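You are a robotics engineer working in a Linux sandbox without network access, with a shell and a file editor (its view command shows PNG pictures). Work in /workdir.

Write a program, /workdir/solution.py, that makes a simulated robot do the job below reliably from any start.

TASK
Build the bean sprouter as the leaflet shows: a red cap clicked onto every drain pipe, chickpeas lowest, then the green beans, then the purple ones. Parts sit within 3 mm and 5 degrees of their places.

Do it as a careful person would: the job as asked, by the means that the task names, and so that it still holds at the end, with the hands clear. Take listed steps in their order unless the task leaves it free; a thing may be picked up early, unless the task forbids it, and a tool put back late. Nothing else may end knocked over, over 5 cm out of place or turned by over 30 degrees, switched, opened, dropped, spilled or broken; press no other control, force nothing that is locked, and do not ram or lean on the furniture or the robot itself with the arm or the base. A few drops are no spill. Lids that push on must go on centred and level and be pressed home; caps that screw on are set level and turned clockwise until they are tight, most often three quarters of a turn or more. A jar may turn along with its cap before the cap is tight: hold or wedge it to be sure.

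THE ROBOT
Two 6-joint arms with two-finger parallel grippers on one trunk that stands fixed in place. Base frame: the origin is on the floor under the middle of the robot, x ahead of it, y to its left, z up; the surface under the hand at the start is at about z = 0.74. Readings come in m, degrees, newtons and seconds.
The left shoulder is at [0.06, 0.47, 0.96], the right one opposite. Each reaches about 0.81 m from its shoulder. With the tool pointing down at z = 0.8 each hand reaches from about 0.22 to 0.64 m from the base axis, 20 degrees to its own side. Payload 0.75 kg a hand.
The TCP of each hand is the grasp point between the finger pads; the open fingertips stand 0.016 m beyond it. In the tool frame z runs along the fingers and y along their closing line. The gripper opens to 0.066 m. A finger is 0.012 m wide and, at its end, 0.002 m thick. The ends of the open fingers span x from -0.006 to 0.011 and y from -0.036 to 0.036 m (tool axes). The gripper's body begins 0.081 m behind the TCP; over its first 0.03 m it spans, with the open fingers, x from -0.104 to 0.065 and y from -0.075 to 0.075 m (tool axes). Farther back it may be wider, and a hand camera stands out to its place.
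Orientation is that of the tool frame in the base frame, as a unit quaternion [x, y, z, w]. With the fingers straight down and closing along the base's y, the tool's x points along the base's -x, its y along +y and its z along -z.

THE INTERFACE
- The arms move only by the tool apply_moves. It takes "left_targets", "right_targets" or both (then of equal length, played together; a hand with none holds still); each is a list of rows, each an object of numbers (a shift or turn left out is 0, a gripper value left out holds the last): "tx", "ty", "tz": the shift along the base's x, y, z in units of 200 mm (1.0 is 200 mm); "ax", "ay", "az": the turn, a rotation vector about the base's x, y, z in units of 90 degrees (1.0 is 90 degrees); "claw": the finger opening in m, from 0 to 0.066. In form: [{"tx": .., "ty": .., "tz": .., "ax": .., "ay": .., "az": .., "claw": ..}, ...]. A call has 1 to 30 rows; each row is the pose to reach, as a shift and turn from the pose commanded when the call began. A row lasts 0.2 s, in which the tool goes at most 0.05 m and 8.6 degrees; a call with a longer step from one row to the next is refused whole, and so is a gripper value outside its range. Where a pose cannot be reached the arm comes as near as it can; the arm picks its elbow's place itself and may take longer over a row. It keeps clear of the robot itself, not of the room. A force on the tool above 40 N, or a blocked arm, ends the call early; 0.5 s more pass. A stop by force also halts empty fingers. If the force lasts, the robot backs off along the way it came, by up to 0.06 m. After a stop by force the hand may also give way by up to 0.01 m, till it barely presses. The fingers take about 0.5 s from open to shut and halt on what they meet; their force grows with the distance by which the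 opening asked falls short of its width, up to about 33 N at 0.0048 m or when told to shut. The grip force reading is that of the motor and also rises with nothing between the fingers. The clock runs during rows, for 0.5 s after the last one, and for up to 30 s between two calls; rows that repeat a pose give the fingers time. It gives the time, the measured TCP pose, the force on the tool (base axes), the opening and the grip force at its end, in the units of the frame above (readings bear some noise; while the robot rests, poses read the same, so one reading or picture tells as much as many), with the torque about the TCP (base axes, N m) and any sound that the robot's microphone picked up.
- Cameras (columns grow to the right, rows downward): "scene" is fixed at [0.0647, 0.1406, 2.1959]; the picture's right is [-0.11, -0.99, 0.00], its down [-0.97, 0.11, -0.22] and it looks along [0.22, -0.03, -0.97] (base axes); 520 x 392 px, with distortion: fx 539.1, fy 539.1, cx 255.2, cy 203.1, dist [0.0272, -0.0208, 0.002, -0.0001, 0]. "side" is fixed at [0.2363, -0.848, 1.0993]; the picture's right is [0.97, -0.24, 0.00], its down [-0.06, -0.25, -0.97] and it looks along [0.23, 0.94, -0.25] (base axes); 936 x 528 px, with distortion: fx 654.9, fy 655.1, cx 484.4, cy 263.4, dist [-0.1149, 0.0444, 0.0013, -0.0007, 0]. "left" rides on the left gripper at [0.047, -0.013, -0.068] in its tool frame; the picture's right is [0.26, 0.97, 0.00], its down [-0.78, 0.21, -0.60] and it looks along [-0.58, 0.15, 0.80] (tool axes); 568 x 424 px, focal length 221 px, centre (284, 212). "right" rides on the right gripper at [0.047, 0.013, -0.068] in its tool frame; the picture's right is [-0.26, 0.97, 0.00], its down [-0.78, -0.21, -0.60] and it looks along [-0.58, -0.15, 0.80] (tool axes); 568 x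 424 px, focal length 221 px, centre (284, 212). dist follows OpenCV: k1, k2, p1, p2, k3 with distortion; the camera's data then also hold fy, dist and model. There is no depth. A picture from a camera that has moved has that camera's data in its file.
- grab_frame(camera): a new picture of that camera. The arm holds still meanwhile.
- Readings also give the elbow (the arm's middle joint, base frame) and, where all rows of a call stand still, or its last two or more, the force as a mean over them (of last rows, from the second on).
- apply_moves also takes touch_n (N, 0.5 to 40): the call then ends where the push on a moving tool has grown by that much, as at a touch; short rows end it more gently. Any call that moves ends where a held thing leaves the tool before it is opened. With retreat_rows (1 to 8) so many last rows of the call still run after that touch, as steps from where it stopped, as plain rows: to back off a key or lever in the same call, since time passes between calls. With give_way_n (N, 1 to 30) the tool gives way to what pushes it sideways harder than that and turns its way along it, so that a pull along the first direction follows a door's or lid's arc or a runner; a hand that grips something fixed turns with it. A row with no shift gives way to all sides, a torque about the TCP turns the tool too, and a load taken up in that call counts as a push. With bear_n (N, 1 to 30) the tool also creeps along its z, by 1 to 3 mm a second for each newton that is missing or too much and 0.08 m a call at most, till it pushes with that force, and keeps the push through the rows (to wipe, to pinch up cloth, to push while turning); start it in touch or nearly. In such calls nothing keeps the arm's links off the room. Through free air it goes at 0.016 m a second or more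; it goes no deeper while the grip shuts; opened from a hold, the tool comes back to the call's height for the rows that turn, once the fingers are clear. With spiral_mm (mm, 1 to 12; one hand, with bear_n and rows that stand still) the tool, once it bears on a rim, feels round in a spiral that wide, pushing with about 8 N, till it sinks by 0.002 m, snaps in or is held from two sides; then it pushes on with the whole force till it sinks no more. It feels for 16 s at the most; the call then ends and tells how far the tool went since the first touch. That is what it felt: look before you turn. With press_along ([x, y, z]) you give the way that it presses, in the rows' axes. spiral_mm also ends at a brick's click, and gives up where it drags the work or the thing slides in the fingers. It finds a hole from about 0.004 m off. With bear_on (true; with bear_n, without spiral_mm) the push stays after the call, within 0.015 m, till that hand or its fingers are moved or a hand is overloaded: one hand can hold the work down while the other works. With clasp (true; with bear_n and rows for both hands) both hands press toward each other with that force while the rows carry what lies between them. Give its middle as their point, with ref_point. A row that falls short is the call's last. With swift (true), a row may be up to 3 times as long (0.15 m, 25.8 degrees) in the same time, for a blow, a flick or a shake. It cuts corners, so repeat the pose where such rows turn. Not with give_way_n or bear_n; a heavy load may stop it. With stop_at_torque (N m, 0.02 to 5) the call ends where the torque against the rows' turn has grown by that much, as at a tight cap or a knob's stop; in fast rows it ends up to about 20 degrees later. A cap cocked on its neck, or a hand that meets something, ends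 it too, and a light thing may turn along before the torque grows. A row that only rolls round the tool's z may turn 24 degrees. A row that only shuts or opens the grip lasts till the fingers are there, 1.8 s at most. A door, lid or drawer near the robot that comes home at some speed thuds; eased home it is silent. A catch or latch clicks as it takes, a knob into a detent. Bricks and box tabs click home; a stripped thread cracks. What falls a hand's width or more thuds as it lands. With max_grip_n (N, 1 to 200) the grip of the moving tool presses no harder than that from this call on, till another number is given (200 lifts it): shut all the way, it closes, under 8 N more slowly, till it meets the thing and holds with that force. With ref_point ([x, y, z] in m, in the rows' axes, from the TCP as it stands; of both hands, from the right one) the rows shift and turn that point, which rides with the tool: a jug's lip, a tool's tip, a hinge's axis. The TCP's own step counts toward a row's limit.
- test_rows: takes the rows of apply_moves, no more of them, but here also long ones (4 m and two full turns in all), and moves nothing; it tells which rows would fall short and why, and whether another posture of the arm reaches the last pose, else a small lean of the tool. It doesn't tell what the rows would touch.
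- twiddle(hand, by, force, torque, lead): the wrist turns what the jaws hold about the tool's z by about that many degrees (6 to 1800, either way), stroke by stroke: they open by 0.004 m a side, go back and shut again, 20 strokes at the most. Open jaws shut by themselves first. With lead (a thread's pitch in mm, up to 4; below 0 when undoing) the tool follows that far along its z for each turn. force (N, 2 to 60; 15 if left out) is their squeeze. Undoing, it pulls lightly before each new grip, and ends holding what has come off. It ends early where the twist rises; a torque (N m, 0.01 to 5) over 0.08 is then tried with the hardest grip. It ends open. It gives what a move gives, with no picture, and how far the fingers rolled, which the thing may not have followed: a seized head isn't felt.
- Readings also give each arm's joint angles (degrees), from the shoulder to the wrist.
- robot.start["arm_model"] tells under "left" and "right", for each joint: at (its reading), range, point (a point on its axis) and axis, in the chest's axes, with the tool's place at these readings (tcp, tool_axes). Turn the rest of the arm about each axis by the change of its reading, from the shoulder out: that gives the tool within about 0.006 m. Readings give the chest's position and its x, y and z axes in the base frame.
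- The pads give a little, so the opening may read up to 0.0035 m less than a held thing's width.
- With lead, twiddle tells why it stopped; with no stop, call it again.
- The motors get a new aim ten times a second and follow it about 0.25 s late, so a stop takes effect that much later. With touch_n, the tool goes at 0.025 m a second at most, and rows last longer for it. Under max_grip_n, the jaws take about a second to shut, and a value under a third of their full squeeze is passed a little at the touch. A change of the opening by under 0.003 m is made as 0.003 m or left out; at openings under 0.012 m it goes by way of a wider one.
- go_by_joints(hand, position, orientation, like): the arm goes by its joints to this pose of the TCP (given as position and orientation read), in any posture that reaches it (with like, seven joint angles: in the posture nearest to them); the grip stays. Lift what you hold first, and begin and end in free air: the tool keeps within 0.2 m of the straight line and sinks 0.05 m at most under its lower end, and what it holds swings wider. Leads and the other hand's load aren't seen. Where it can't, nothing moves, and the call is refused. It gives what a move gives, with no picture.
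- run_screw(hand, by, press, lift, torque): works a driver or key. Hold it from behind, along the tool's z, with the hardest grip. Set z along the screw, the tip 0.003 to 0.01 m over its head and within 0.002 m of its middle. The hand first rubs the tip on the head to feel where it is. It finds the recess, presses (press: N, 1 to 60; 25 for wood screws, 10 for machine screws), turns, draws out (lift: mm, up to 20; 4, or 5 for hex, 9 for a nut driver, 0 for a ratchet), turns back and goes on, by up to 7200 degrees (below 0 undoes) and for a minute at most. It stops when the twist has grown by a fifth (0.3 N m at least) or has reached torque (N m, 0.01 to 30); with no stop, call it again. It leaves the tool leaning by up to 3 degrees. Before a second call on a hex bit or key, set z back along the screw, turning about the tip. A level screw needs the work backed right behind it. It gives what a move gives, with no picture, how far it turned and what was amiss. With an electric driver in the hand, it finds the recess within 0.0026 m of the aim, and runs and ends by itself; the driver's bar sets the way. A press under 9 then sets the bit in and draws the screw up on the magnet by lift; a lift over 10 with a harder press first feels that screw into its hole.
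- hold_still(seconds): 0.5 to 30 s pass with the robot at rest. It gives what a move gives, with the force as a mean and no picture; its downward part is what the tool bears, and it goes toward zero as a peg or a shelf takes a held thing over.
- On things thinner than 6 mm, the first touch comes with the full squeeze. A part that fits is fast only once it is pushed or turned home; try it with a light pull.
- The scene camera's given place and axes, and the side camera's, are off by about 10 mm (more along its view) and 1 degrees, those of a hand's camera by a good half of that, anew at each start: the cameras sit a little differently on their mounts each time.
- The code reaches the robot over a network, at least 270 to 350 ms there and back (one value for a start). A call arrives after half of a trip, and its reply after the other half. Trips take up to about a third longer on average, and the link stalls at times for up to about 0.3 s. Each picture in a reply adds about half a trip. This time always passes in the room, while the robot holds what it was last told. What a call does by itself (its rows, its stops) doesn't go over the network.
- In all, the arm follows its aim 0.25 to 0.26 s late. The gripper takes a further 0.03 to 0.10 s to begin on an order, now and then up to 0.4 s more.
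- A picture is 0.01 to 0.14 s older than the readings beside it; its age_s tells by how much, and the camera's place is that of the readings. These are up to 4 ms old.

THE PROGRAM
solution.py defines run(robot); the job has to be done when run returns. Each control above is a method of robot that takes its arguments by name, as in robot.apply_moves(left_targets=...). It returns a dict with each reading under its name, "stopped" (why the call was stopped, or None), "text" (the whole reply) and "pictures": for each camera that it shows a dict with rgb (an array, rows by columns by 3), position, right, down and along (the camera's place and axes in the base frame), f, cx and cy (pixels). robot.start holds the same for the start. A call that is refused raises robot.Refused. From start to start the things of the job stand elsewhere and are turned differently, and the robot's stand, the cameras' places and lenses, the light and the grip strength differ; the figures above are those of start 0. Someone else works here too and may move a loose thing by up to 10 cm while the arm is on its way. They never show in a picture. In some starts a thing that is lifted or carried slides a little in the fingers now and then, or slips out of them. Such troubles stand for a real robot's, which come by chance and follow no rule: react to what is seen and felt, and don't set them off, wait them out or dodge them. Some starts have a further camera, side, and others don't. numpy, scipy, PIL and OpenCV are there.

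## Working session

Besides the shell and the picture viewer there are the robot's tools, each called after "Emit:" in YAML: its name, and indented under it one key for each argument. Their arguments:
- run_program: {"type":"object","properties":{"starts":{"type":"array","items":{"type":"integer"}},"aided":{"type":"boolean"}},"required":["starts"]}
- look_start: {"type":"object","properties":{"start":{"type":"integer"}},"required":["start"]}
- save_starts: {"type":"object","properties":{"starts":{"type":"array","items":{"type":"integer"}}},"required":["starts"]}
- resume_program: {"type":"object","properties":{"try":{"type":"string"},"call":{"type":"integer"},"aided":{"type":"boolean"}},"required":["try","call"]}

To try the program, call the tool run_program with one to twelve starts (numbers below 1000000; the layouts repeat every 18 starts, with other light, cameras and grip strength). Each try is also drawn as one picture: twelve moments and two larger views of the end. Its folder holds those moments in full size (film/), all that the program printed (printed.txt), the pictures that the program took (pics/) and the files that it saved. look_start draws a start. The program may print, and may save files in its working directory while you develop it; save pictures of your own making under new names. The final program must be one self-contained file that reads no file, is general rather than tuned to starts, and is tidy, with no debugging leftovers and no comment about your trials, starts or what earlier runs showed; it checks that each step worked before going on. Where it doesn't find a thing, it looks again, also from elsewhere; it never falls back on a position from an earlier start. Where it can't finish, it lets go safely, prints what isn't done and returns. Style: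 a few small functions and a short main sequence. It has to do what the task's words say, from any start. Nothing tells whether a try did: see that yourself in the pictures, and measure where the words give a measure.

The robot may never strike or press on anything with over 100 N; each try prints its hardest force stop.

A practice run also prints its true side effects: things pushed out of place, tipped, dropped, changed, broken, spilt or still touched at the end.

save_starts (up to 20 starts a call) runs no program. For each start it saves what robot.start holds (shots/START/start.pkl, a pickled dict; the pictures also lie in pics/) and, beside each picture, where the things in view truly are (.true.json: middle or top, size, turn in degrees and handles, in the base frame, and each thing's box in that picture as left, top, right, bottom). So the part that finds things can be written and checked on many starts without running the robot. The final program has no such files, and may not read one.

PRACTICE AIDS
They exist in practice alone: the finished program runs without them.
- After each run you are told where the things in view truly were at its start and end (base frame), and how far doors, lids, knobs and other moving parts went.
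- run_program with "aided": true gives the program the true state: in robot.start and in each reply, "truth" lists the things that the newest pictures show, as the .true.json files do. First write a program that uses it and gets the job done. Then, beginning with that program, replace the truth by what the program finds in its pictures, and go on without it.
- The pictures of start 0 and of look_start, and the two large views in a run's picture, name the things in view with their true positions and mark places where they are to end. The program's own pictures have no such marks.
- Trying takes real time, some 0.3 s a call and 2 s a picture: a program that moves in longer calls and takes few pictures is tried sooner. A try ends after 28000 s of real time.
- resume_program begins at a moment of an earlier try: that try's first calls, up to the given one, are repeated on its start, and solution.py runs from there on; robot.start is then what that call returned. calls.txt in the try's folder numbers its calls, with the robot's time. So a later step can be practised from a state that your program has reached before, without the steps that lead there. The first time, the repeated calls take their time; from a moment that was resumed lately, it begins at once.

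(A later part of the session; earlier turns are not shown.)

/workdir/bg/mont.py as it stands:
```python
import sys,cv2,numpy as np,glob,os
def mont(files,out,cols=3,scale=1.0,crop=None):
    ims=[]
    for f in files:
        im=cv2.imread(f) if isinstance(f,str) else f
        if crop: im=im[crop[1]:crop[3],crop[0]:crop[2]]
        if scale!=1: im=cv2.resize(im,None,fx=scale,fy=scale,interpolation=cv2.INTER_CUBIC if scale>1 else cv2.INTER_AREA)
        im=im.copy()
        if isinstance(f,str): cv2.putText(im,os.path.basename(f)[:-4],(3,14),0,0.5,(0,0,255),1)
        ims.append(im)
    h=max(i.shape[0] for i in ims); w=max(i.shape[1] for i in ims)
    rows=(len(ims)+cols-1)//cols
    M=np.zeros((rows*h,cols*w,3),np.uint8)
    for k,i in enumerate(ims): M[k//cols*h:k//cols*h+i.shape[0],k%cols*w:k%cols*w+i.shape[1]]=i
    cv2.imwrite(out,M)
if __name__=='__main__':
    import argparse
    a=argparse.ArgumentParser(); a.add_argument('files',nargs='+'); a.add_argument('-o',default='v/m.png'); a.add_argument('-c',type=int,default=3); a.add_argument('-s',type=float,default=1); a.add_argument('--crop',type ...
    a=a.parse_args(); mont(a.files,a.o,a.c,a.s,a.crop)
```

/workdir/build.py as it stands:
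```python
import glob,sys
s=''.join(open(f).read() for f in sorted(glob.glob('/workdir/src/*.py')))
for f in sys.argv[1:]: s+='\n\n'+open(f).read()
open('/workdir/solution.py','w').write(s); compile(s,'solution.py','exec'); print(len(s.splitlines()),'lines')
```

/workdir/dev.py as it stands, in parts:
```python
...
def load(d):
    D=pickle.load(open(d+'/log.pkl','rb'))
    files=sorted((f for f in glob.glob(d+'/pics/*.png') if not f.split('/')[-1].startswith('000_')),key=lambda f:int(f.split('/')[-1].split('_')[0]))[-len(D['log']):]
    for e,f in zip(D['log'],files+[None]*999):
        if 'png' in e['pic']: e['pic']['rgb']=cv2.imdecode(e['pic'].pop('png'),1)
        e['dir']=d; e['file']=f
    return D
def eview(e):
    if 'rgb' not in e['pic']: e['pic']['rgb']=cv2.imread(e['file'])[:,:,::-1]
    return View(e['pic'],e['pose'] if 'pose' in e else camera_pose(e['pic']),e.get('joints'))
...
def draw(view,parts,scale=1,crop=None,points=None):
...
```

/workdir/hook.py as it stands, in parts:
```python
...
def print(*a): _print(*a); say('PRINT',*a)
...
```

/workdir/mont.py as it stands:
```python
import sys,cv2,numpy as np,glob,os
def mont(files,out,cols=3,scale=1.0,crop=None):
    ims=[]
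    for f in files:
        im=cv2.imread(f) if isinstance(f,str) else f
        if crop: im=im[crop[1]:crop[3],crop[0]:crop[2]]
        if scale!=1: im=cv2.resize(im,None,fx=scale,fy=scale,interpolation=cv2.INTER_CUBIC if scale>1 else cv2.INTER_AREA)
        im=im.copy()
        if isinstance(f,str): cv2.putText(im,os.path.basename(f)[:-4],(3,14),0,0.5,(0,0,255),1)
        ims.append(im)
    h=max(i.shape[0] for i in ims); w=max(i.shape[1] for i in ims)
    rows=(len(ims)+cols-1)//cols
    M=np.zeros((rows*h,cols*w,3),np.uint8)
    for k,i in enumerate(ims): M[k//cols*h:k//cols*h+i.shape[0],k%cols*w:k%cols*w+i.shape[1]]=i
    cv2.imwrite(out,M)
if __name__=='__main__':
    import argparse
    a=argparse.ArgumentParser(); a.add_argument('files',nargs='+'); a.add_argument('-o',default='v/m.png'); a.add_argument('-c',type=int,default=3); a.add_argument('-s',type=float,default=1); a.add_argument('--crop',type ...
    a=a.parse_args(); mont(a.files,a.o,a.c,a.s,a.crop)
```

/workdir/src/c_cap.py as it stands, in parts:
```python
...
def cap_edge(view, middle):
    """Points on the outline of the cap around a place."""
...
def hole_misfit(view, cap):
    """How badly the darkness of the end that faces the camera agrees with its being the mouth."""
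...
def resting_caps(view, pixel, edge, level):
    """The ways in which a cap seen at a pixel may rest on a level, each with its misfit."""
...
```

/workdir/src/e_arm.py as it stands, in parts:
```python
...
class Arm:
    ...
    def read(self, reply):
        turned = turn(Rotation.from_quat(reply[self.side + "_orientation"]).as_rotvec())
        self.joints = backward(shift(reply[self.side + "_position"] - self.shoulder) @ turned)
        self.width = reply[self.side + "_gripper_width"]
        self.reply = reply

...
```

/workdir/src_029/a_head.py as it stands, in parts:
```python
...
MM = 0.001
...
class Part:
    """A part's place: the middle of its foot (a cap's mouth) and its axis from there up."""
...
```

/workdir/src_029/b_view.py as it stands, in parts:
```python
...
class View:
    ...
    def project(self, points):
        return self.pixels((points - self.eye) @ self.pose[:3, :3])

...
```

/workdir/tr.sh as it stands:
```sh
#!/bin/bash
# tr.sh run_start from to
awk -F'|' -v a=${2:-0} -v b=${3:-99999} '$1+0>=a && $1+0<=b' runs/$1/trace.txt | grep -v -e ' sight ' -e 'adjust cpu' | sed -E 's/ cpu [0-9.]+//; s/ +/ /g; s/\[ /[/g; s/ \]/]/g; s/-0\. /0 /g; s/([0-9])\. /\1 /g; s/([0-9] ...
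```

```bash
cd /workdir && export OMP_NUM_THREADS=1 OPENBLAS_NUM_THREADS=1 && python3 sim.py 3 | cut -c1-200 && python3 build.py hook.py && awk 'length>120' src/*.py | wc -l && python3 -m pyflakes solution.py 2>&1 | head -5
```

```text
3 site [370. 110.] calls 412 time 1132 cpu 27 tie:l0/0.3 cap:r28/1.6 cap:NoneNone/7.0 cap:l0/0.7 chi:r28/2.9 tie:l11/0.2 cap:l28/1.4 cap:NoneNone/7.0 cap:l0/0.5 gre:r28/2.0 tie:l0/0.3 cap:l20/4.2 cap:
1708 lines
0
python3.13: No module named pyflakes
```

Emit:
run_program:
  starts: [128,115,127,129,130,131,132,133,136,137,138,139]
  aided: true

```text
start 128: the program ran to its end; ended at 1495 s after 578 calls; force stops 0; side effects: none; picture: runs/030_start128/film.png
truly, at the start (base frame, m): sprouter base middle [0.55, 0.061, 0.762], turned 10.0 degrees; sprouter tier middle [0.601, 0.455, 0.773], turned 36.0 degrees; chickpea sieve middle [0.542, -0.11, 0.766], turned -86.0 degrees; sprouter tier middle [0.554, 0.232, 0.774], turned -92.0 degrees; mung bean sieve middle [0.582, -0.258, 0.766], turned 31.0 degrees; sprouter tier middle [0.367, 0.446, 0.774], turned -13.0 degrees; adzuki bean sieve middle [0.382, -0.097, 0.766], turned 15.0 degrees; water tank middle [0.409, 0.237, 0.774], turned -92.0 degrees; sprouter lid middle [0.406, -0.263, 0.77], turned -86.0 degrees; siphon cap middle [0.301, 0.249, 0.761], turned 39.0 degrees; siphon cap middle [0.31, 0.321, 0.761], turned 102.0 degrees; siphon cap middle [0.303, -0.224, 0.761], turned -180.0 degrees; siphon cap middle [0.264, -0.314, 0.749], turned -178.0 degrees; dark bamboo board middle [0.446, -0.188, 0.75], turned -86.0 degrees; light bamboo board middle [0.456, 0.307, 0.75], turned -92.0 degrees
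truly, at the end (base frame, m): sprouter base middle [0.323, 0.028, 0.762], turned 6.0 degrees; sprouter tier middle [0.323, 0.028, 0.877], turned -16.0 degrees; chickpea sieve middle [0.321, 0.03, 0.797], turned -75.0 degrees; sprouter tier middle [0.322, 0.029, 0.801], turned -85.0 degrees; mung bean sieve middle [0.322, 0.028, 0.835], turned 74.0 degrees; sprouter tier middle [0.322, 0.028, 0.839], turned -13.0 degrees; adzuki bean sieve middle [0.323, 0.028, 0.873], turned -46.0 degrees; water tank middle [0.322, 0.028, 0.915], turned -93.0 degrees; sprouter lid middle [0.322, 0.028, 0.949], turned 15.0 degrees; siphon cap middle [0.322, 0.029, 0.795], turned 78.0 degrees; siphon cap middle [0.323, 0.028, 0.871], turned -138.0 degrees; siphon cap middle [0.322, 0.028, 0.833], turned 17.0 degrees; siphon cap middle [0.322, 0.028, 0.909], turned -86.0 degrees
calls 578 pics 141 real 3448

start 115: the program ran to its end; ended at 1506 s after 558 calls; force stops 0; side effects: none; picture: runs/030_start115/film.png
truly, at the start (base frame, m): sprouter base middle [0.474, 0.069, 0.762], turned -98.0 degrees; sprouter tier middle [0.565, 0.474, 0.771], turned 5.0 degrees; chickpea sieve middle [0.541, -0.145, 0.766], turned -93.0 degrees; sprouter tier middle [0.557, 0.238, 0.774], turned -90.0 degrees; mung bean sieve middle [0.543, -0.256, 0.766], turned -90.0 degrees; sprouter tier middle [0.424, 0.472, 0.771], turned -8.0 degrees; adzuki bean sieve middle [0.369, -0.126, 0.766], turned -90.0 degrees; water tank middle [0.396, 0.215, 0.774], turned 89.0 degrees; sprouter lid middle [0.398, -0.256, 0.77], turned -90.0 degrees; siphon cap middle [0.382, 0.308, 0.761], turned 49.0 degrees; siphon cap middle [0.413, 0.354, 0.761], turned 85.0 degrees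; siphon cap middle [0.294, -0.22, 0.761], turned 98.0 degrees; siphon cap middle [0.299, -0.302, 0.761], turned -47.0 degrees; dark bamboo board middle [0.443, -0.184, 0.75], turned -90.0 degrees; light bamboo board middle [0.457, 0.31, 0.75], turned -90.0 degrees
truly, at the end (base frame, m): sprouter base middle [0.329, 0.04, 0.762], turned -96.0 degrees; sprouter tier middle [0.327, 0.037, 0.877], turned -72.0 degrees; chickpea sieve middle [0.329, 0.039, 0.797], turned -65.0 degrees; sprouter tier middle [0.329, 0.038, 0.801], turned -97.0 degrees; mung bean sieve middle [0.329, 0.038, 0.835], turned -48.0 degrees; sprouter tier middle [0.328, 0.037, 0.839], turned -100.0 degrees; adzuki bean sieve middle [0.327, 0.037, 0.873], turned -92.0 degrees; water tank middle [0.328, 0.038, 0.915], turned 78.0 degrees; sprouter lid middle [0.328, 0.037, 0.949], turned -119.0 degrees; siphon cap middle [0.328, 0.037, 0.833], turned 84.0 degrees; siphon cap middle [0.327, 0.037, 0.871], turned -168.0 degrees; siphon cap middle [0.329, 0.038, 0.795], turned 46.0 degrees; siphon cap middle [0.328, 0.038, 0.909], turned -150.0 degrees
calls 558 pics 141 real 3687

start 127: the program ran to its end; ended at 1579 s after 571 calls; force stops 0; side effects: none; picture: runs/030_start127/film.png
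truly, at the start (base frame, m): sprouter base middle [0.511, 0.06, 0.762], turned -89.0 degrees; sprouter tier middle [0.567, 0.473, 0.771], turned -85.0 degrees; chickpea sieve middle [0.545, -0.103, 0.766], turned -89.0 degrees; sprouter tier middle [0.557, 0.238, 0.774], turned -90.0 degrees; mung bean sieve middle [0.559, -0.277, 0.766], turned -100.0 degrees; sprouter tier middle [0.412, 0.382, 0.774], turned -90.0 degrees; adzuki bean sieve middle [0.43, -0.073, 0.766], turned -81.0 degrees; water tank middle [0.409, 0.217, 0.774], turned -107.0 degrees; sprouter lid middle [0.41, -0.211, 0.77], turned -166.0 degrees; siphon cap middle [0.297, 0.374, 0.761], turned 6.0 degrees; siphon cap middle [0.293, 0.303, 0.761], turned 35.0 degrees; siphon cap middle [0.283, -0.206, 0.761], turned -163.0 degrees; siphon cap middle [0.325, -0.352, 0.749], turned -140.0 degrees; light bamboo board middle [0.457, 0.31, 0.75], turned -90.0 degrees; dark bamboo board middle [0.445, -0.176, 0.75], turned -89.0 degrees
truly, at the end (base frame, m): sprouter base middle [0.329, 0.052, 0.762], turned -84.0 degrees; sprouter tier middle [0.327, 0.051, 0.877], turned -153.0 degrees; chickpea sieve middle [0.328, 0.051, 0.797], turned -81.0 degrees; sprouter tier middle [0.328, 0.051, 0.839], turned -107.0 degrees; mung bean sieve middle [0.327, 0.051, 0.835], turned -63.0 degrees; sprouter tier middle [0.329, 0.051, 0.801], turned -50.0 degrees; adzuki bean sieve middle [0.326, 0.051, 0.873], turned -103.0 degrees; water tank middle [0.327, 0.052, 0.915], turned -115.0 degrees; sprouter lid middle [0.328, 0.052, 0.949], turned -82.0 degrees; siphon cap middle [0.327, 0.051, 0.871], turned 85.0 degrees; siphon cap middle [0.329, 0.051, 0.795], turned 56.0 degrees; siphon cap middle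 [0.328, 0.051, 0.833], turned 23.0 degrees; siphon cap middle [0.327, 0.052, 0.909], turned 138.0 degrees
Trouble with the base: the base has moved.
calls 571 pics 152 real 3628

start 129: the program ran to its end; ended at 1365 s after 524 calls; force stops 0; side effects: none; picture: runs/030_start129/film.png
truly, at the start (base frame, m): sprouter base middle [0.557, 0.115, 0.762], turned -90.0 degrees; sprouter tier middle [0.644, 0.475, 0.774], turned 3.0 degrees; chickpea sieve middle [0.574, -0.018, 0.766], turned 176.0 degrees; sprouter tier middle [0.599, 0.273, 0.774], turned -90.0 degrees; mung bean sieve middle [0.576, -0.178, 0.766], turned 74.0 degrees; sprouter tier middle [0.455, 0.506, 0.771], turned 5.0 degrees; adzuki bean sieve middle [0.451, -0.044, 0.766], turned -92.0 degrees; water tank middle [0.454, 0.272, 0.774], turned -90.0 degrees; sprouter lid middle [0.432, -0.231, 0.77], turned 9.0 degrees; siphon cap middle [0.491, 0.37, 0.761], turned 51.0 degrees; siphon cap middle [0.439, 0.384, 0.761], turned 11.0 degrees; siphon cap middle [0.336, -0.13, 0.761], turned 21.0 degrees; siphon cap middle [0.344, -0.192, 0.764], turned -92.0 degrees; light bamboo board middle [0.498, 0.344, 0.75], turned -90.0 degrees; dark bamboo board middle [0.493, -0.118, 0.75], turned -92.0 degrees
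truly, at the end (base frame, m): sprouter base middle [0.379, 0.11, 0.762], turned -90.0 degrees; sprouter tier middle [0.379, 0.108, 0.877], turned -41.0 degrees; chickpea sieve middle [0.377, 0.109, 0.797], turned -180.0 degrees; sprouter tier middle [0.378, 0.109, 0.801], turned -106.0 degrees; mung bean sieve middle [0.378, 0.109, 0.835], turned 102.0 degrees; sprouter tier middle [0.378, 0.108, 0.839], turned -43.0 degrees; adzuki bean sieve middle [0.379, 0.109, 0.873], turned -115.0 degrees; water tank middle [0.38, 0.108, 0.915], turned -104.0 degrees; sprouter lid middle [0.379, 0.108, 0.949], turned -30.0 degrees; siphon cap middle [0.378, 0.108, 0.833], turned 25.0 degrees; siphon cap middle [0.38, 0.108, 0.909], turned 135.0 degrees; siphon cap middle [0.378, 0.109, 0.795], turned -21.0 degrees; siphon cap middle [0.379, 0.108, 0.871], turned -19.0 degrees
Trouble with the cap: the cap is not where it was set down.
Trouble with the cap: the left arm was stopped: stopped in row 8 (left hand): the held thing left the tool; the commanded pose is now the measured one.
calls 524 pics 135 real 3134

start 130: the program ran to its end; ended at 1395 s after 523 calls; force stops 0; side effects: none; picture: runs/030_start130/film.png
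truly, at the start (base frame, m): sprouter base middle [0.571, 0.056, 0.762], turned -172.0 degrees; sprouter tier middle [0.589, 0.476, 0.77], turned 139.0 degrees; chickpea sieve middle [0.551, -0.127, 0.766], turned 18.0 degrees; sprouter tier middle [0.557, 0.238, 0.774], turned -90.0 degrees; mung bean sieve middle [0.586, -0.276, 0.766], turned -64.0 degrees; sprouter tier middle [0.412, 0.382, 0.774], turned -90.0 degrees; adzuki bean sieve middle [0.395, -0.081, 0.766], turned -163.0 degrees; water tank middle [0.401, 0.252, 0.774], turned 88.0 degrees; sprouter lid middle [0.412, -0.252, 0.77], turned -90.0 degrees; siphon cap middle [0.543, 0.366, 0.761], turned -12.0 degrees; siphon cap middle [0.31, 0.309, 0.761], turned 28.0 degrees; siphon cap middle [0.332, -0.336, 0.749], turned -6.0 degrees; siphon cap middle [0.476, -0.34, 0.749], turned -106.0 degrees; light bamboo board middle [0.457, 0.31, 0.75], turned -90.0 degrees; dark bamboo board middle [0.457, -0.18, 0.75], turned -90.0 degrees
truly, at the end (base frame, m): sprouter base middle [0.326, 0.04, 0.762], turned -175.0 degrees; sprouter tier middle [0.324, 0.039, 0.877], turned 85.0 degrees; chickpea sieve middle [0.325, 0.041, 0.797], turned 56.0 degrees; sprouter tier middle [0.325, 0.04, 0.801], turned -86.0 degrees; mung bean sieve middle [0.325, 0.041, 0.835], turned -21.0 degrees; sprouter tier middle [0.326, 0.04, 0.839], turned -73.0 degrees; adzuki bean sieve middle [0.325, 0.039, 0.873], turned 177.0 degrees; water tank middle [0.324, 0.039, 0.915], turned 78.0 degrees; sprouter lid middle [0.324, 0.038, 0.949], turned 6.0 degrees; siphon cap middle [0.324, 0.039, 0.871], turned 21.0 degrees; siphon cap middle [0.325, 0.04, 0.795], turned 116.0 degrees; siphon cap middle [0.326, 0.04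, 0.833], turned -94.0 degrees; siphon cap middle [0.324, 0.039, 0.909], turned -93.0 degrees
calls 523 pics 132 real 3111

start 131: the program ran to its end; ended at 1452 s after 566 calls; force stops 0; side effects: none; picture: runs/030_start131/film.png
truly, at the start (base frame, m): sprouter base middle [0.529, -0.141, 0.762], turned -90.0 degrees; sprouter tier middle [0.536, 0.249, 0.773], turned -107.0 degrees; chickpea sieve middle [0.523, -0.278, 0.766], turned -176.0 degrees; sprouter tier middle [0.54, 0.025, 0.774], turned -91.0 degrees; mung bean sieve middle [0.611, -0.471, 0.766], turned 114.0 degrees; sprouter tier middle [0.397, 0.171, 0.774], turned -91.0 degrees; adzuki bean sieve middle [0.412, -0.308, 0.766], turned -90.0 degrees; water tank middle [0.395, 0.027, 0.774], turned -91.0 degrees; sprouter lid middle [0.412, -0.452, 0.77], turned -90.0 degrees; siphon cap middle [0.391, 0.272, 0.749], turned 61.0 degrees; siphon cap middle [0.306, 0.257, 0.749], turned 74.0 degrees; siphon cap middle [0.547, -0.36, 0.761], turned -12.0 degrees; siphon cap middle [0.298, -0.354, 0.761], turned -177.0 degrees; dark bamboo board middle [0.457, -0.38, 0.75], turned -90.0 degrees; light bamboo board middle [0.441, 0.099, 0.75], turned -91.0 degrees; red lead middle [0.606, -0.66, 0.743]
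truly, at the end (base frame, m): sprouter base middle [0.33, -0.129, 0.762], turned -98.0 degrees; sprouter tier middle [0.332, -0.13, 0.877], turned 160.0 degrees; chickpea sieve middle [0.331, -0.13, 0.797], turned -149.0 degrees; sprouter tier middle [0.331, -0.129, 0.801], turned -103.0 degrees; mung bean sieve middle [0.331, -0.129, 0.835], turned 158.0 degrees; sprouter tier middle [0.331, -0.129, 0.839], turned 178.0 degrees; adzuki bean sieve middle [0.332, -0.13, 0.873], turned -64.0 degrees; water tank middle [0.331, -0.131, 0.915], turned -111.0 degrees; sprouter lid middle [0.412, -0.452, 0.77], turned -90.0 degrees; siphon cap middle [0.332, -0.13, 0.871], turned -16.0 degrees; siphon cap middle [0.306, 0.257, 0.749], turned 74.0 degrees; siphon cap middle [0.331, -0.129, 0.833], turned -59.0 degrees; siphon cap middle [0.331, -0.129, 0.795], turned 138.0 degrees
Trouble with the cap: the cap has moved.
Trouble with the cap: the cap has moved.
Trouble with the cap: the cap has moved.
Trouble with the cap: the cap has moved.
Trouble with the cap: the cap has moved.
Trouble with the cap: the cap has moved.
Trouble with the cap: the cap has moved.
Trouble with the cap: the cap has moved.
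Stopped, as the cap could not be put in. Not done: cap, lid.
calls 566 pics 154 real 2963

start 132: the program ran to its end; ended at 1322 s after 502 calls; force stops 0; side effects: none; picture: runs/030_start132/film.png
truly, at the start (base frame, m): sprouter base middle [0.524, -0.034, 0.762], turned 17.0 degrees; sprouter tier middle [0.637, 0.335, 0.772], turned -118.0 degrees; chickpea sieve middle [0.552, -0.223, 0.766], turned -19.0 degrees; sprouter tier middle [0.557, 0.138, 0.774], turned -90.0 degrees; mung bean sieve middle [0.588, -0.362, 0.766], turned 147.0 degrees; sprouter tier middle [0.412, 0.282, 0.774], turned -90.0 degrees; adzuki bean sieve middle [0.428, -0.2, 0.766], turned -90.0 degrees; water tank middle [0.412, 0.138, 0.774], turned -90.0 degrees; sprouter lid middle [0.434, -0.39, 0.77], turned 98.0 degrees; siphon cap middle [0.302, 0.344, 0.761], turned 143.0 degrees; siphon cap middle [0.31, 0.184, 0.761], turned -19.0 degrees; siphon cap middle [0.355, -0.196, 0.761], turned -41.0 degrees; siphon cap middle [0.322, -0.41, 0.761], turned -20.0 degrees; dark bamboo board middle [0.473, -0.272, 0.75], turned -90.0 degrees; light bamboo board middle [0.457, 0.21, 0.75], turned -90.0 degrees
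truly, at the end (base frame, m): sprouter base middle [0.346, -0.008, 0.762], turned 12.0 degrees; sprouter tier middle [0.345, -0.009, 0.877], turned 177.0 degrees; chickpea sieve middle [0.346, -0.007, 0.797], turned 5.0 degrees; sprouter tier middle [0.346, -0.008, 0.801], turned -93.0 degrees; mung bean sieve middle [0.346, -0.009, 0.835], turned -177.0 degrees; sprouter tier middle [0.346, -0.009, 0.839], turned -47.0 degrees; adzuki bean sieve middle [0.344, -0.01, 0.873], turned -71.0 degrees; water tank middle [0.345, -0.009, 0.915], turned -108.0 degrees; sprouter lid middle [0.344, -0.008, 0.949], turned -107.0 degrees; siphon cap middle [0.345, -0.009, 0.871], turned 96.0 degrees; siphon cap middle [0.346, -0.009, 0.833], turned 93.0 degrees; siphon cap middle [0.346, -0.008, 0.795], turned 160.0 degrees; siphon cap middle [0.345, -0.009, 0.909], turned 128.0 degrees
calls 502 pics 132 real 2976

start 133: the program ran to its end; ended at 1698 s after 639 calls; force stops 0; side effects: none; picture: runs/030_start133/film.png
truly, at the start (base frame, m): sprouter base middle [0.474, 0.069, 0.762], turned -98.0 degrees; sprouter tier middle [0.565, 0.474, 0.771], turned 5.0 degrees; chickpea sieve middle [0.541, -0.145, 0.766], turned -93.0 degrees; sprouter tier middle [0.557, 0.238, 0.774], turned -90.0 degrees; mung bean sieve middle [0.543, -0.256, 0.766], turned -90.0 degrees; sprouter tier middle [0.424, 0.472, 0.771], turned -8.0 degrees; adzuki bean sieve middle [0.369, -0.126, 0.766], turned -90.0 degrees; water tank middle [0.396, 0.215, 0.774], turned 89.0 degrees; sprouter lid middle [0.398, -0.256, 0.77], turned -90.0 degrees; siphon cap middle [0.382, 0.308, 0.761], turned 49.0 degrees; siphon cap middle [0.413, 0.354, 0.761],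 turned 85.0 degrees; siphon cap middle [0.294, -0.22, 0.761], turned 98.0 degrees; siphon cap middle [0.299, -0.302, 0.761], turned -47.0 degrees; dark bamboo board middle [0.443, -0.184, 0.75], turned -90.0 degrees; light bamboo board middle [0.457, 0.31, 0.75], turned -90.0 degrees
truly, at the end (base frame, m): sprouter base middle [0.326, 0.043, 0.762], turned -102.0 degrees; sprouter tier middle [0.325, 0.042, 0.877], turned -80.0 degrees; chickpea sieve middle [0.327, 0.043, 0.797], turned -66.0 degrees; sprouter tier middle [0.327, 0.043, 0.801], turned -51.0 degrees; mung bean sieve middle [0.327, 0.042, 0.835], turned -64.0 degrees; sprouter tier middle [0.326, 0.042, 0.839], turned -128.0 degrees; adzuki bean sieve middle [0.325, 0.042, 0.873], turned -96.0 degrees; water tank middle [0.325, 0.043, 0.915], turned 82.0 degrees; sprouter lid middle [0.325, 0.042, 0.949], turned -6.0 degrees; siphon cap middle [0.327, 0.043, 0.795], turned -100.0 degrees; siphon cap middle [0.325, 0.042, 0.871], turned 6.0 degrees; siphon cap middle [0.326, 0.042, 0.834], turned -52.0 degrees; siphon cap middle [0.325, 0.043, 0.909], turned -136.0 degrees
Trouble with the tier: the tier has moved.
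calls 639 pics 159 real 3783

start 136: the program ran to its end; ended at 1360 s after 526 calls; force stops 0; side effects: none; picture: runs/030_start136/film.png
truly, at the start (base frame, m): sprouter base middle [0.612, -0.085, 0.762], turned 67.0 degrees; sprouter tier middle [0.644, 0.263, 0.774], turned -107.0 degrees; chickpea sieve middle [0.593, -0.256, 0.766], turned -84.0 degrees; sprouter tier middle [0.607, 0.088, 0.774], turned -90.0 degrees; mung bean sieve middle [0.635, -0.437, 0.766], turned -18.0 degrees; sprouter tier middle [0.474, 0.3, 0.774], turned 26.0 degrees; adzuki bean sieve middle [0.459, -0.277, 0.766], turned -73.0 degrees; water tank middle [0.466, 0.122, 0.774], turned -94.0 degrees; sprouter lid middle [0.49, -0.455, 0.77], turned 92.0 degrees; siphon cap middle [0.344, 0.33, 0.749], turned 86.0 degrees; siphon cap middle [0.372, 0.062, 0.761], turned 129.0 degrees; siphon cap middle [0.32, -0.292, 0.752], turned 170.0 degrees; siphon cap middle [0.362, -0.41, 0.764], turned -90.0 degrees; light bamboo board middle [0.507, 0.16, 0.75], turned -90.0 degrees; dark bamboo board middle [0.507, -0.33, 0.75], turned -90.0 degrees
truly, at the end (base frame, m): sprouter base middle [0.388, -0.06, 0.762], turned 57.0 degrees; sprouter tier middle [0.388, -0.06, 0.877], turned -131.0 degrees; chickpea sieve middle [0.39, -0.061, 0.797], turned -47.0 degrees; sprouter tier middle [0.389, -0.061, 0.801], turned -103.0 degrees; mung bean sieve middle [0.389, -0.059, 0.835], turned 24.0 degrees; sprouter tier middle [0.388, -0.06, 0.839], turned 75.0 degrees; adzuki bean sieve middle [0.389, -0.06, 0.873], turned -59.0 degrees; water tank middle [0.388, -0.06, 0.915], turned -61.0 degrees; sprouter lid middle [0.388, -0.06, 0.949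], turned 119.0 degrees; siphon cap middle [0.388, -0.06, 0.909], turned 8.0 degrees; siphon cap middle [0.389, -0.061, 0.795], turned 133.0 degrees; siphon cap middle [0.388, -0.06, 0.833], turned 130.0 degrees; siphon cap middle [0.388, -0.06, 0.871], turned -15.0 degrees
Trouble with the chickpea sieve: the right arm was stopped: stopped in row 7 (right hand): the held thing left the tool; the commanded pose is now the measured one.
Trouble with the cap: no room to set the cap down.
calls 526 pics 139 real 3205

start 137: the program ran to its end; ended at 1383 s after 526 calls; force stops 0; side effects: none; picture: runs/030_start137/film.png
truly, at the start (base frame, m): sprouter base middle [0.489, 0.065, 0.762], turned -92.0 degrees; sprouter tier middle [0.557, 0.382, 0.774], turned -90.0 degrees; chickpea sieve middle [0.558, -0.075, 0.766], turned -17.0 degrees; sprouter tier middle [0.547, 0.217, 0.774], turned 93.0 degrees; mung bean sieve middle [0.581, -0.273, 0.766], turned 139.0 degrees; sprouter tier middle [0.412, 0.382, 0.774], turned -90.0 degrees; adzuki bean sieve middle [0.412, -0.108, 0.766], turned -90.0 degrees; water tank middle [0.412, 0.238, 0.774], turned -90.0 degrees; sprouter lid middle [0.412, -0.252, 0.77], turned -90.0 degrees; siphon cap middle [0.568, 0.471, 0.749], turned 165.0 degrees; siphon cap middle [0.304, 0.305, 0.761], turned -177.0 degrees; siphon cap middle [0.312, -0.1, 0.764], turned -90.0 degrees; siphon cap middle [0.345, -0.343, 0.749], turned 169.0 degrees; light bamboo board middle [0.457, 0.31, 0.75], turned -90.0 degrees; dark bamboo board middle [0.457, -0.18, 0.75], turned -90.0 degrees
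truly, at the end (base frame, m): sprouter base middle [0.335, 0.043, 0.762], turned -88.0 degrees; sprouter tier middle [0.334, 0.044, 0.839], turned -126.0 degrees; chickpea sieve middle [0.335, 0.044, 0.797], turned -8.0 degrees; sprouter tier middle [0.335, 0.043, 0.801], turned 77.0 degrees; mung bean sieve middle [0.334, 0.045, 0.835], turned 174.0 degrees; sprouter tier middle [0.334, 0.044, 0.877], turned -115.0 degrees; adzuki bean sieve middle [0.334, 0.045, 0.873], turned -97.0 degrees; water tank middle [0.335, 0.044, 0.915], turned -90.0 degrees; sprouter lid middle [0.334, 0.045, 0.949], turned -125.0 degrees; siphon cap middle [0.335, 0.044, 0.909], turned -170.0 degrees; siphon cap middle [0.334, 0.044, 0.833], turned 67.0 degrees; siphon cap middle [0.335, 0.043, 0.795], turned -127.0 degrees; siphon cap middle [0.334, 0.044, 0.871], turned 22.0 degrees
Trouble with the tier: the left arm was stopped: stopped in row 5 (left hand): the held thing left the tool; the commanded pose is now the measured one.
calls 526 pics 139 real 3084

start 138: the program ran to its end; ended at 1534 s after 571 calls; force stops 0; side effects: none; picture: runs/030_start138/film.png
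truly, at the start (base frame, m): sprouter base middle [0.497, -0.045, 0.762], turned 101.0 degrees; sprouter tier middle [0.582, 0.349, 0.774], turned 6.0 degrees; chickpea sieve middle [0.533, -0.26, 0.766], turned 178.0 degrees; sprouter tier middle [0.557, 0.138, 0.774], turned -90.0 degrees; mung bean sieve middle [0.609, -0.392, 0.766], turned -157.0 degrees; sprouter tier middle [0.412, 0.282, 0.774], turned -90.0 degrees; adzuki bean sieve middle [0.368, -0.216, 0.766], turned 88.0 degrees; water tank middle [0.412, 0.138, 0.774], turned -90.0 degrees; sprouter lid middle [0.402, -0.39, 0.77], turned 166.0 degrees; siphon cap middle [0.374, 0.371, 0.749], turned -41.0 degrees; siphon cap middle [0.294, 0.228, 0.761], turned 64.0 degrees; siphon cap middle [0.263, -0.251, 0.752], turned 175.0 degrees; siphon cap middle [0.303, -0.447, 0.749], turned -4.0 degrees; dark bamboo board middle [0.457, -0.28, 0.75], turned -90.0 degrees; light bamboo board middle [0.457, 0.21, 0.75], turned -90.0 degrees
truly, at the end (base frame, m): sprouter base middle [0.326, -0.009, 0.762], turned 102.0 degrees; sprouter tier middle [0.325, -0.008, 0.877], turned -40.0 degrees; chickpea sieve middle [0.325, -0.008, 0.797], turned -153.0 degrees; sprouter tier middle [0.325, -0.008, 0.801], turned -103.0 degrees; mung bean sieve middle [0.325, -0.009, 0.835], turned -117.0 degrees; sprouter tier middle [0.325, -0.009, 0.839], turned -54.0 degrees; adzuki bean sieve middle [0.325, -0.009, 0.873], turned 112.0 degrees; water tank middle [0.326, -0.007, 0.915], turned -76.0 degrees; sprouter lid middle [0.326, -0.006, 0.949], turned 91.0 degrees; siphon cap middle [0.325, -0.008, 0.871], turned 67.0 degrees; siphon cap middle [0.325, -0.008, 0.795], turned 137.0 degrees; siphon cap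 middle [0.325, -0.009, 0.833], turned 130.0 degrees; siphon cap middle [0.326, -0.007, 0.909], turned -108.0 degrees
Trouble with the calibration: a part has been moved.
calls 571 pics 155 real 3261

start 139: the program ran to its end; ended at 1419 s after 530 calls; force stops 0; side effects: none; picture: runs/030_start139/film.png
truly, at the start (base frame, m): sprouter base middle [0.544, 0.065, 0.762], turned -86.0 degrees; sprouter tier middle [0.556, 0.477, 0.77], turned -13.0 degrees; chickpea sieve middle [0.557, -0.113, 0.766], turned -90.0 degrees; sprouter tier middle [0.557, 0.238, 0.774], turned -90.0 degrees; mung bean sieve middle [0.615, -0.27, 0.766], turned 139.0 degrees; sprouter tier middle [0.361, 0.451, 0.774], turned 88.0 degrees; adzuki bean sieve middle [0.387, -0.086, 0.766], turned 24.0 degrees; water tank middle [0.412, 0.238, 0.774], turned -90.0 degrees; sprouter lid middle [0.412, -0.257, 0.77], turned -90.0 degrees; siphon cap middle [0.316, 0.356, 0.761], turned -38.0 degrees; siphon cap middle [0.521, 0.352, 0.761], turned -97.0 degrees; siphon cap middle [0.295, -0.102, 0.761], turned 153.0 degrees; siphon cap middle [0.297, -0.25, 0.761], turned 81.0 degrees; light bamboo board middle [0.457, 0.31, 0.75], turned -90.0 degrees; dark bamboo board middle [0.457, -0.185, 0.75], turned -90.0 degrees; sprouter leaflet middle [0.761, 0.162, 0.873], turned -90.0 degrees
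truly, at the end (base frame, m): sprouter base middle [0.33, 0.039, 0.762], turned -88.0 degrees; sprouter tier middle [0.329, 0.04, 0.877], turned -49.0 degrees; chickpea sieve middle [0.329, 0.041, 0.797], turned -61.0 degrees; sprouter tier middle [0.33, 0.04, 0.801], turned -101.0 degrees; mung bean sieve middle [0.328, 0.041, 0.835], turned -170.0 degrees; sprouter tier middle [0.329, 0.04, 0.839], turned 4.0 degrees; adzuki bean sieve middle [0.329, 0.041, 0.873], turned 22.0 degrees; water tank middle [0.33, 0.04, 0.915], turned -102.0 degrees; sprouter lid middle [0.33, 0.041, 0.949], turned 6.0 degrees; siphon cap middle [0.329, 0.04, 0.871], turned 18.0 degrees; siphon cap middle [0.33, 0.04, 0.909], turned 4.0 degrees; siphon cap middle [0.33, 0.04, 0.795], turned 37.0 degrees; siphon cap middle [0.329, 0.04, 0.833], turned 48.0 degrees
calls 530 pics 128 real 3182
```

```bash
cd /workdir && export OMP_NUM_THREADS=1 OPENBLAS_NUM_THREADS=1 && cp -r src src_030 && ./tr.sh 030_start131 0 900 150 | grep -e 'refit.* cap' -e 'plan cap' -e PRINT | grep -B4 PRINT | cut -c1-130 | head -44
```

```text
352 refit left True cap [307 255 749] lean 89.9 q 0.80 err [1.3 -1.8 -0] tilt 89 moved [-9 5.3 8.9] 
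352 plan cap 7.00 None None
352 plan cap 3.52 left tilt 20
354 refit left True cap [305 256 749] lean 90.0 q 1.00 err [-1.3 -0.5 0] tilt 89 moved [20.6 -4.8 0.1] 
354 PRINT Trouble with the cap: the cap has moved.
362 refit left True cap [308 255 749] lean 90.0 q 0.84 err [2.1 -2.4 -0] tilt 89 moved [-8.3 5 9] 
362 plan cap 7.00 None None
362 plan cap 3.76 left tilt 20
364 refit left True cap [304 257 749] lean 90.0 q 1.00 err [-1.5 -0.3 -0] tilt 89 moved [19.6 -4.1 -0] 
364 PRINT Trouble with the cap: the cap has moved.
--
483 refit left True cap [307 255 749] lean 90.0 q 0.83 err [0.8 -1.6 -0] tilt 89 moved [-9.5 5.8 9] 
483 plan cap 7.00 None None
483 plan cap 3.29 left tilt 20
485 refit left True cap [305 256 749] lean 89.9 q 0.90 err [-0.7 -1.4 0.4] tilt 89 moved [21.8 -5.7 0.4] 
485 PRINT Trouble with the cap: the cap has moved.
492 refit left True cap [307 255 749] lean 89.9 q 0.83 err [1.2 -1.9 -0] tilt 89 moved [-9.1 5.4 9] 
492 plan cap 7.00 None None
492 plan cap 3.39 left tilt 20
494 refit left True cap [305 255 749] lean 90.0 q 0.93 err [-1 -1.6 0.3] tilt 89 moved [21.1 -5.5 0.4] 
494 PRINT Trouble with the cap: the cap has moved.
--
509 refit left True cap [307 255 749] lean 89.9 q 0.85 err [1.2 -2 -0.1] tilt 89 moved [-9 5.5 8.9] 
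509 plan cap 7.00 None None
509 plan cap 3.32 left tilt 20
511 refit left True cap [305 256 749] lean 89.9 q 0.94 err [-1 -1.3 0.3] tilt 89 moved [21 -5.2 0.4] 
511 PRINT Trouble with the cap: the cap has moved.
--
526 refit left True cap [307 255 749] lean 89.9 q 0.82 err [0.7 -1.6 -0] tilt 89 moved [-9.6 5.7 9] 
526 plan cap 7.00 None None
526 plan cap 3.09 left tilt 20
528 refit left True cap [305 255 749] lean 90.0 q 0.93 err [-1 -2 0.4] tilt 89 moved [21.6 -6.1 0.4] 
528 PRINT Trouble with the cap: the cap has moved.
--
543 refit left True cap [307 255 749] lean 90.0 q 0.83 err [1.2 -2 -0] tilt 89 moved [-9 5.5 9] 
543 plan cap 7.00 None None
543 plan cap 3.37 left tilt 20
545 refit left True cap [305 255 749] lean 89.9 q 0.89 err [-0.9 -1.5 0.3] tilt 89 moved [21.1 -5.5 0.3] 
545 PRINT Trouble with the cap: the cap has moved.
--
560 refit left True cap [307 255 749] lean 89.9 q 0.83 err [1.2 -1.9 -0] tilt 89 moved [-9.1 5.5 9] 
560 plan cap 7.00 None None
560 plan cap 3.26 left tilt 20
562 refit left True cap [305 256 749] lean 89.9 q 0.92 err [-0.8 -1.2 0.3] tilt 89 moved [21.2 -5.2 0.3] 
```

```bash
cd /workdir && export OMP_NUM_THREADS=1 OPENBLAS_NUM_THREADS=1 && cat > t67.py <<'E'
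exec(open('dev.py').read())
D=load('runs/'+sys.argv[1]); E={e['n']:e for e in D['log']}; ims=[]
for n in sys.argv[2:]:
    e=E[int(n)]; v=eview(e); f=Part(**e['fit']); u=v.project(f.middle).astype(int)
    edge=cap_edge(v,f.middle); W=sorted([w for l in e['levels'] for w in resting_caps(v,edge.mean(0),edge,l)],key=lambda w:w[0])
    print(n,f.axis*10,'eye',(v.eye-f.middle)/MM,[('%.1f'%m,(c.axis*10).round(),'%.1f'%hole_misfit(v,c)) for m,c in W[:6]])
    for P in ([],[f]): ims.append(draw(v,P,5,(u[0]-32,u[1]-32,u[0]+32,u[1]+32)))
mont(ims,'v/m.png',4,1)
E
python3 t67.py 030_start131 352 354 483 485
```

```text
352 [ 9.7 -2.6  0. ] eye [-38.3  21.6 160.3] [('13.2', array([-10.,   3.,  -0.]), '-0.0'), ('13.3', array([10., -3.,  0.]), '0.0'), ('13.5', array([-10.,   3.,  -0.]), '-0.0'), ('13.5', array([10., -3.,  0.]), '0.0'), ('14.4', array([10., -3.,  0.]), '0.0'), ('15.0', array([10., -3.,  0.]), '0.0')]
354 [-9.7  2.5 -0. ] eye [ 13.3 -21.8 149. ] [('3.5', array([-10.,   2.,  -0.]), '0.0'), ('3.7', array([-10.,   3.,  -0.]), '0.0'), ('4.5', array([-10.,   2.,  -0.]), '0.0'), ('15.7', array([10., -2., -0.]), '-0.0'), ('16.0', array([10., -2., -0.]), '-0.0'), ('16.8', array([10., -2., -0.]), '-0.0')]
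483 [ 9.7 -2.5  0. ] eye [-39.5  18.5 159.8] [('12.6', array([-10.,   3.,  -0.]), '-0.0'), ('12.8', array([10., -3.,  0.]), '0.0'), ('12.9', array([-10.,   3.,  -0.]), '-0.0'), ('13.0', array([10., -3.,  0.]), '0.0'), ('13.9', array([10., -2.,  0.]), '0.0'), ('16.1', array([10., -3.,  0.]), '0.0')]
485 [-9.7  2.3  0. ] eye [  6.9  70.8 117. ] [('8.4', array([-10.,   2.,   0.]), '-0.0'), ('8.7', array([-10.,   2.,   0.]), '-0.0'), ('9.5', array([-10.,   2.,   0.]), '-0.0'), ('10.2', array([-10.,   2.,   0.]), '-0.0'), ('23.5', array([10., -2.,  0.]), '0.0'), ('23.7', array([10., -2.,  0.]), '0.0')]
```

View /workdir/v/m.png

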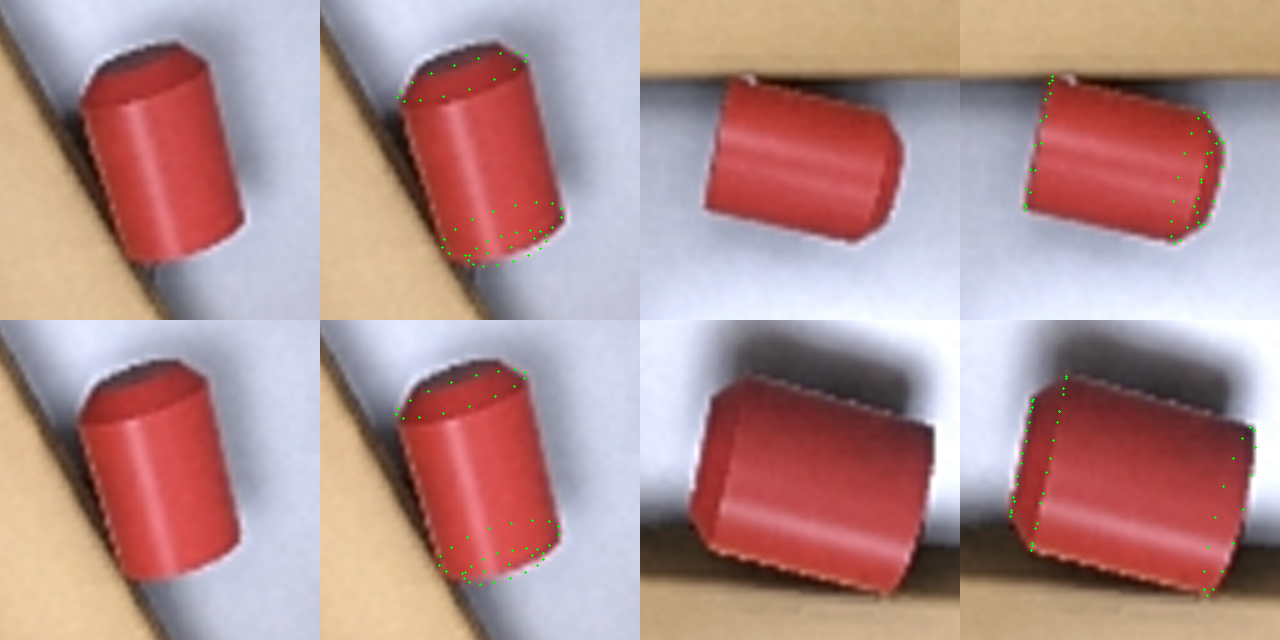

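```bash
cd /workdir && for s in 129 136 137; do echo == $s; ./tr.sh 030_start$s 0 900 150 | grep -v -e settle -e 'stack moved' -e sway -e ' grip ' -e '!!' | grep -B3 -A4 'PRINT Tr' | sed -E 's/ moved \[[^]]*\]//; s/the commanded.*//; s/ shift.*//' | cut -c1-120; done; ./tr.sh 030_start133 0 900 150 | grep -e DONE -e press -e PRINT | tr '\n' ';' | sed -E 's/ real [0-9]+//g'
```

```text
== 129
130 release (([365.7, 2.7, 753.8]), ([-18.6, -107.3, -25.2]), 'F', [0.0, 0.6, 0.1])
135 refit left False cap [366 4 766] lean 8.1 q 0.68 err [-17.3 57.4 1.7] tilt 0 
137 refit left False cap [366 4 766] lean 8.1 q 0.68 err [-17.3 57.4 1.7] tilt 0 
137 PRINT Trouble with the cap: the cap is not where it was set down.
144 refit right True cap [387 -54 764] lean 0.1 q 0.96 err [4.4 -0.5 0.2] tilt 0 
144 plan cap 1.56 left tilt 10
148 refit left True tier [386 110 802] lean 0.2 q 0.53 err [5.6 0.8 0.8] tilt 0 TRUE rel [0 0 0] tilt 0
150 refit left True cap [389 -54 764] lean 0.1 q 0.89 err [5.6 -0.7 0.3] tilt 0 
--
228 plan cap 7.00 None None
230 refit left True cap [447 383 761] lean 89.9 q 1.00 err [3.4 -0.9 0.1] tilt 89 
235 held cap [446 383 822] lean 89.4 q 0.73 err [3.3 -0.6 -0.1] tilt 88
236 PRINT Trouble with the cap: the left arm was stopped: stopped in row 8 (left hand): the held thing left the tool; 
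244 refit left True cap [496 373 761] lean 89.9 q 1.00 err [2.9 -0.8 0] tilt 89 
244 plan cap 1.91 left tilt 28
244 plan cap 7.00 None None
246 refit left True cap [498 373 761] lean 90.0 q 0.99 err [4.5 -0.8 0] tilt 89 
== 136
160 plan chickpea sieve 0.78 right tilt 10
162 refit right True tier [388 -60 803] lean 0.3 q 0.47 err [0.1 2.5 2.1] tilt 0 TRUE rel [0 0 0] tilt 0
164 refit right True chickpea sieve [592 -253 765] lean 0.3 q 0.75 err [-0.6 2.8 -1] tilt 0 
168 PRINT Trouble with the chickpea sieve: the right arm was stopped: stopped in row 7 (right hand): the held thing left
176 refit right True chickpea sieve [592 -254 765] lean 0.4 q 0.79 err [-0.3 2.7 -1.1] tilt 0 
176 plan chickpea sieve 0.77 right tilt 0
178 refit right True tier [388 -60 803] lean 0.3 q 0.47 err [-0.3 2.3 1.8] tilt 0 TRUE rel [0 0 0] tilt 0
180 refit right True chickpea sieve [591 -254 764] lean 0.2 q 0.75 err [-0.5 2.8 -1.6] tilt 0 
--
441 plan cap 0.47 left tilt 0
443 refit left True cap [344 332 749] lean 89.9 q 0.96 err [-0.4 1.7 0.3] tilt 89 
448 held cap [345 332 812] lean 87.6 q 0.85 err [-0.1 1.5 3] tilt 88
448 PRINT Trouble with the cap: no room to set the cap down.
454 refit left True cap [342 334 749] lean 90.0 q 0.92 err [0.5 2.8 0.1] tilt 89 
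454 plan cap 2.87 left tilt 20
454 plan cap 7.00 None None
456 refit left True cap [342 334 749] lean 90.1 q 0.99 err [-0.3 3.1 0.2] tilt 89 
== 137
173 refit left True tier [331 44 801] lean 0.5 q 0.52 err [-4.5 -1.4 -0.1] tilt 0 TRUE rel [0 0 0] tilt 0
175 refit left True tier [554 380 775] lean 0.1 q 0.60 err [-3.2 -1.7 0.9] tilt 0 
181 held tier [550 377 834] lean 0.2 q 0.56 err [-3 -2.2 0.8] tilt 0
182 PRINT Trouble with the tier: the left arm was stopped: stopped in row 5 (left hand): the held thing left the tool; 
186 refit left True tier [328 43 808] lean 4.8 q 0.48 err [-7.9 -2 7.5] tilt 0 TRUE rel [0 0 0] tilt 0
188 refit left True tier [332 44 801] lean 0.3 q 0.52 err [-4.4 -0.5 0.1] tilt 0 TRUE rel [0 0 0] tilt 0
193 refit left True tier [537 329 775] lean 0.6 q 0.61 err [-3.4 -2.2 1.3] tilt 0 
193 plan tier 0.23 left tilt 1
82 DONE base;91 PRINT Trouble with the tier: the tier has moved.;197 DONE tier;239 press 3 [-0.8 2.2 -4.2] [0.3 0 -0.2] True 16.00;243 DONE cap;275 DONE chickpea sieve;302 DONE tier;343 press 2 [-0.4 -1.3 -2.9] [-0.1 0.2 -0.2] True 16.00;347 DONE cap;377 DONE green sieve;405 DONE tier;446 press 2 [-1 0.2 -2.5] [0.2 0.2 0.2] True 17.00;450 DONE cap;481 DONE purple sieve;508 DONE tank;552 press 1 [0.4 -0.9 1.2] [0 -0.1 0] True 16.80;556 DONE cap;637 DONE lid;639 PRINT calls 639 pics 159;
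```

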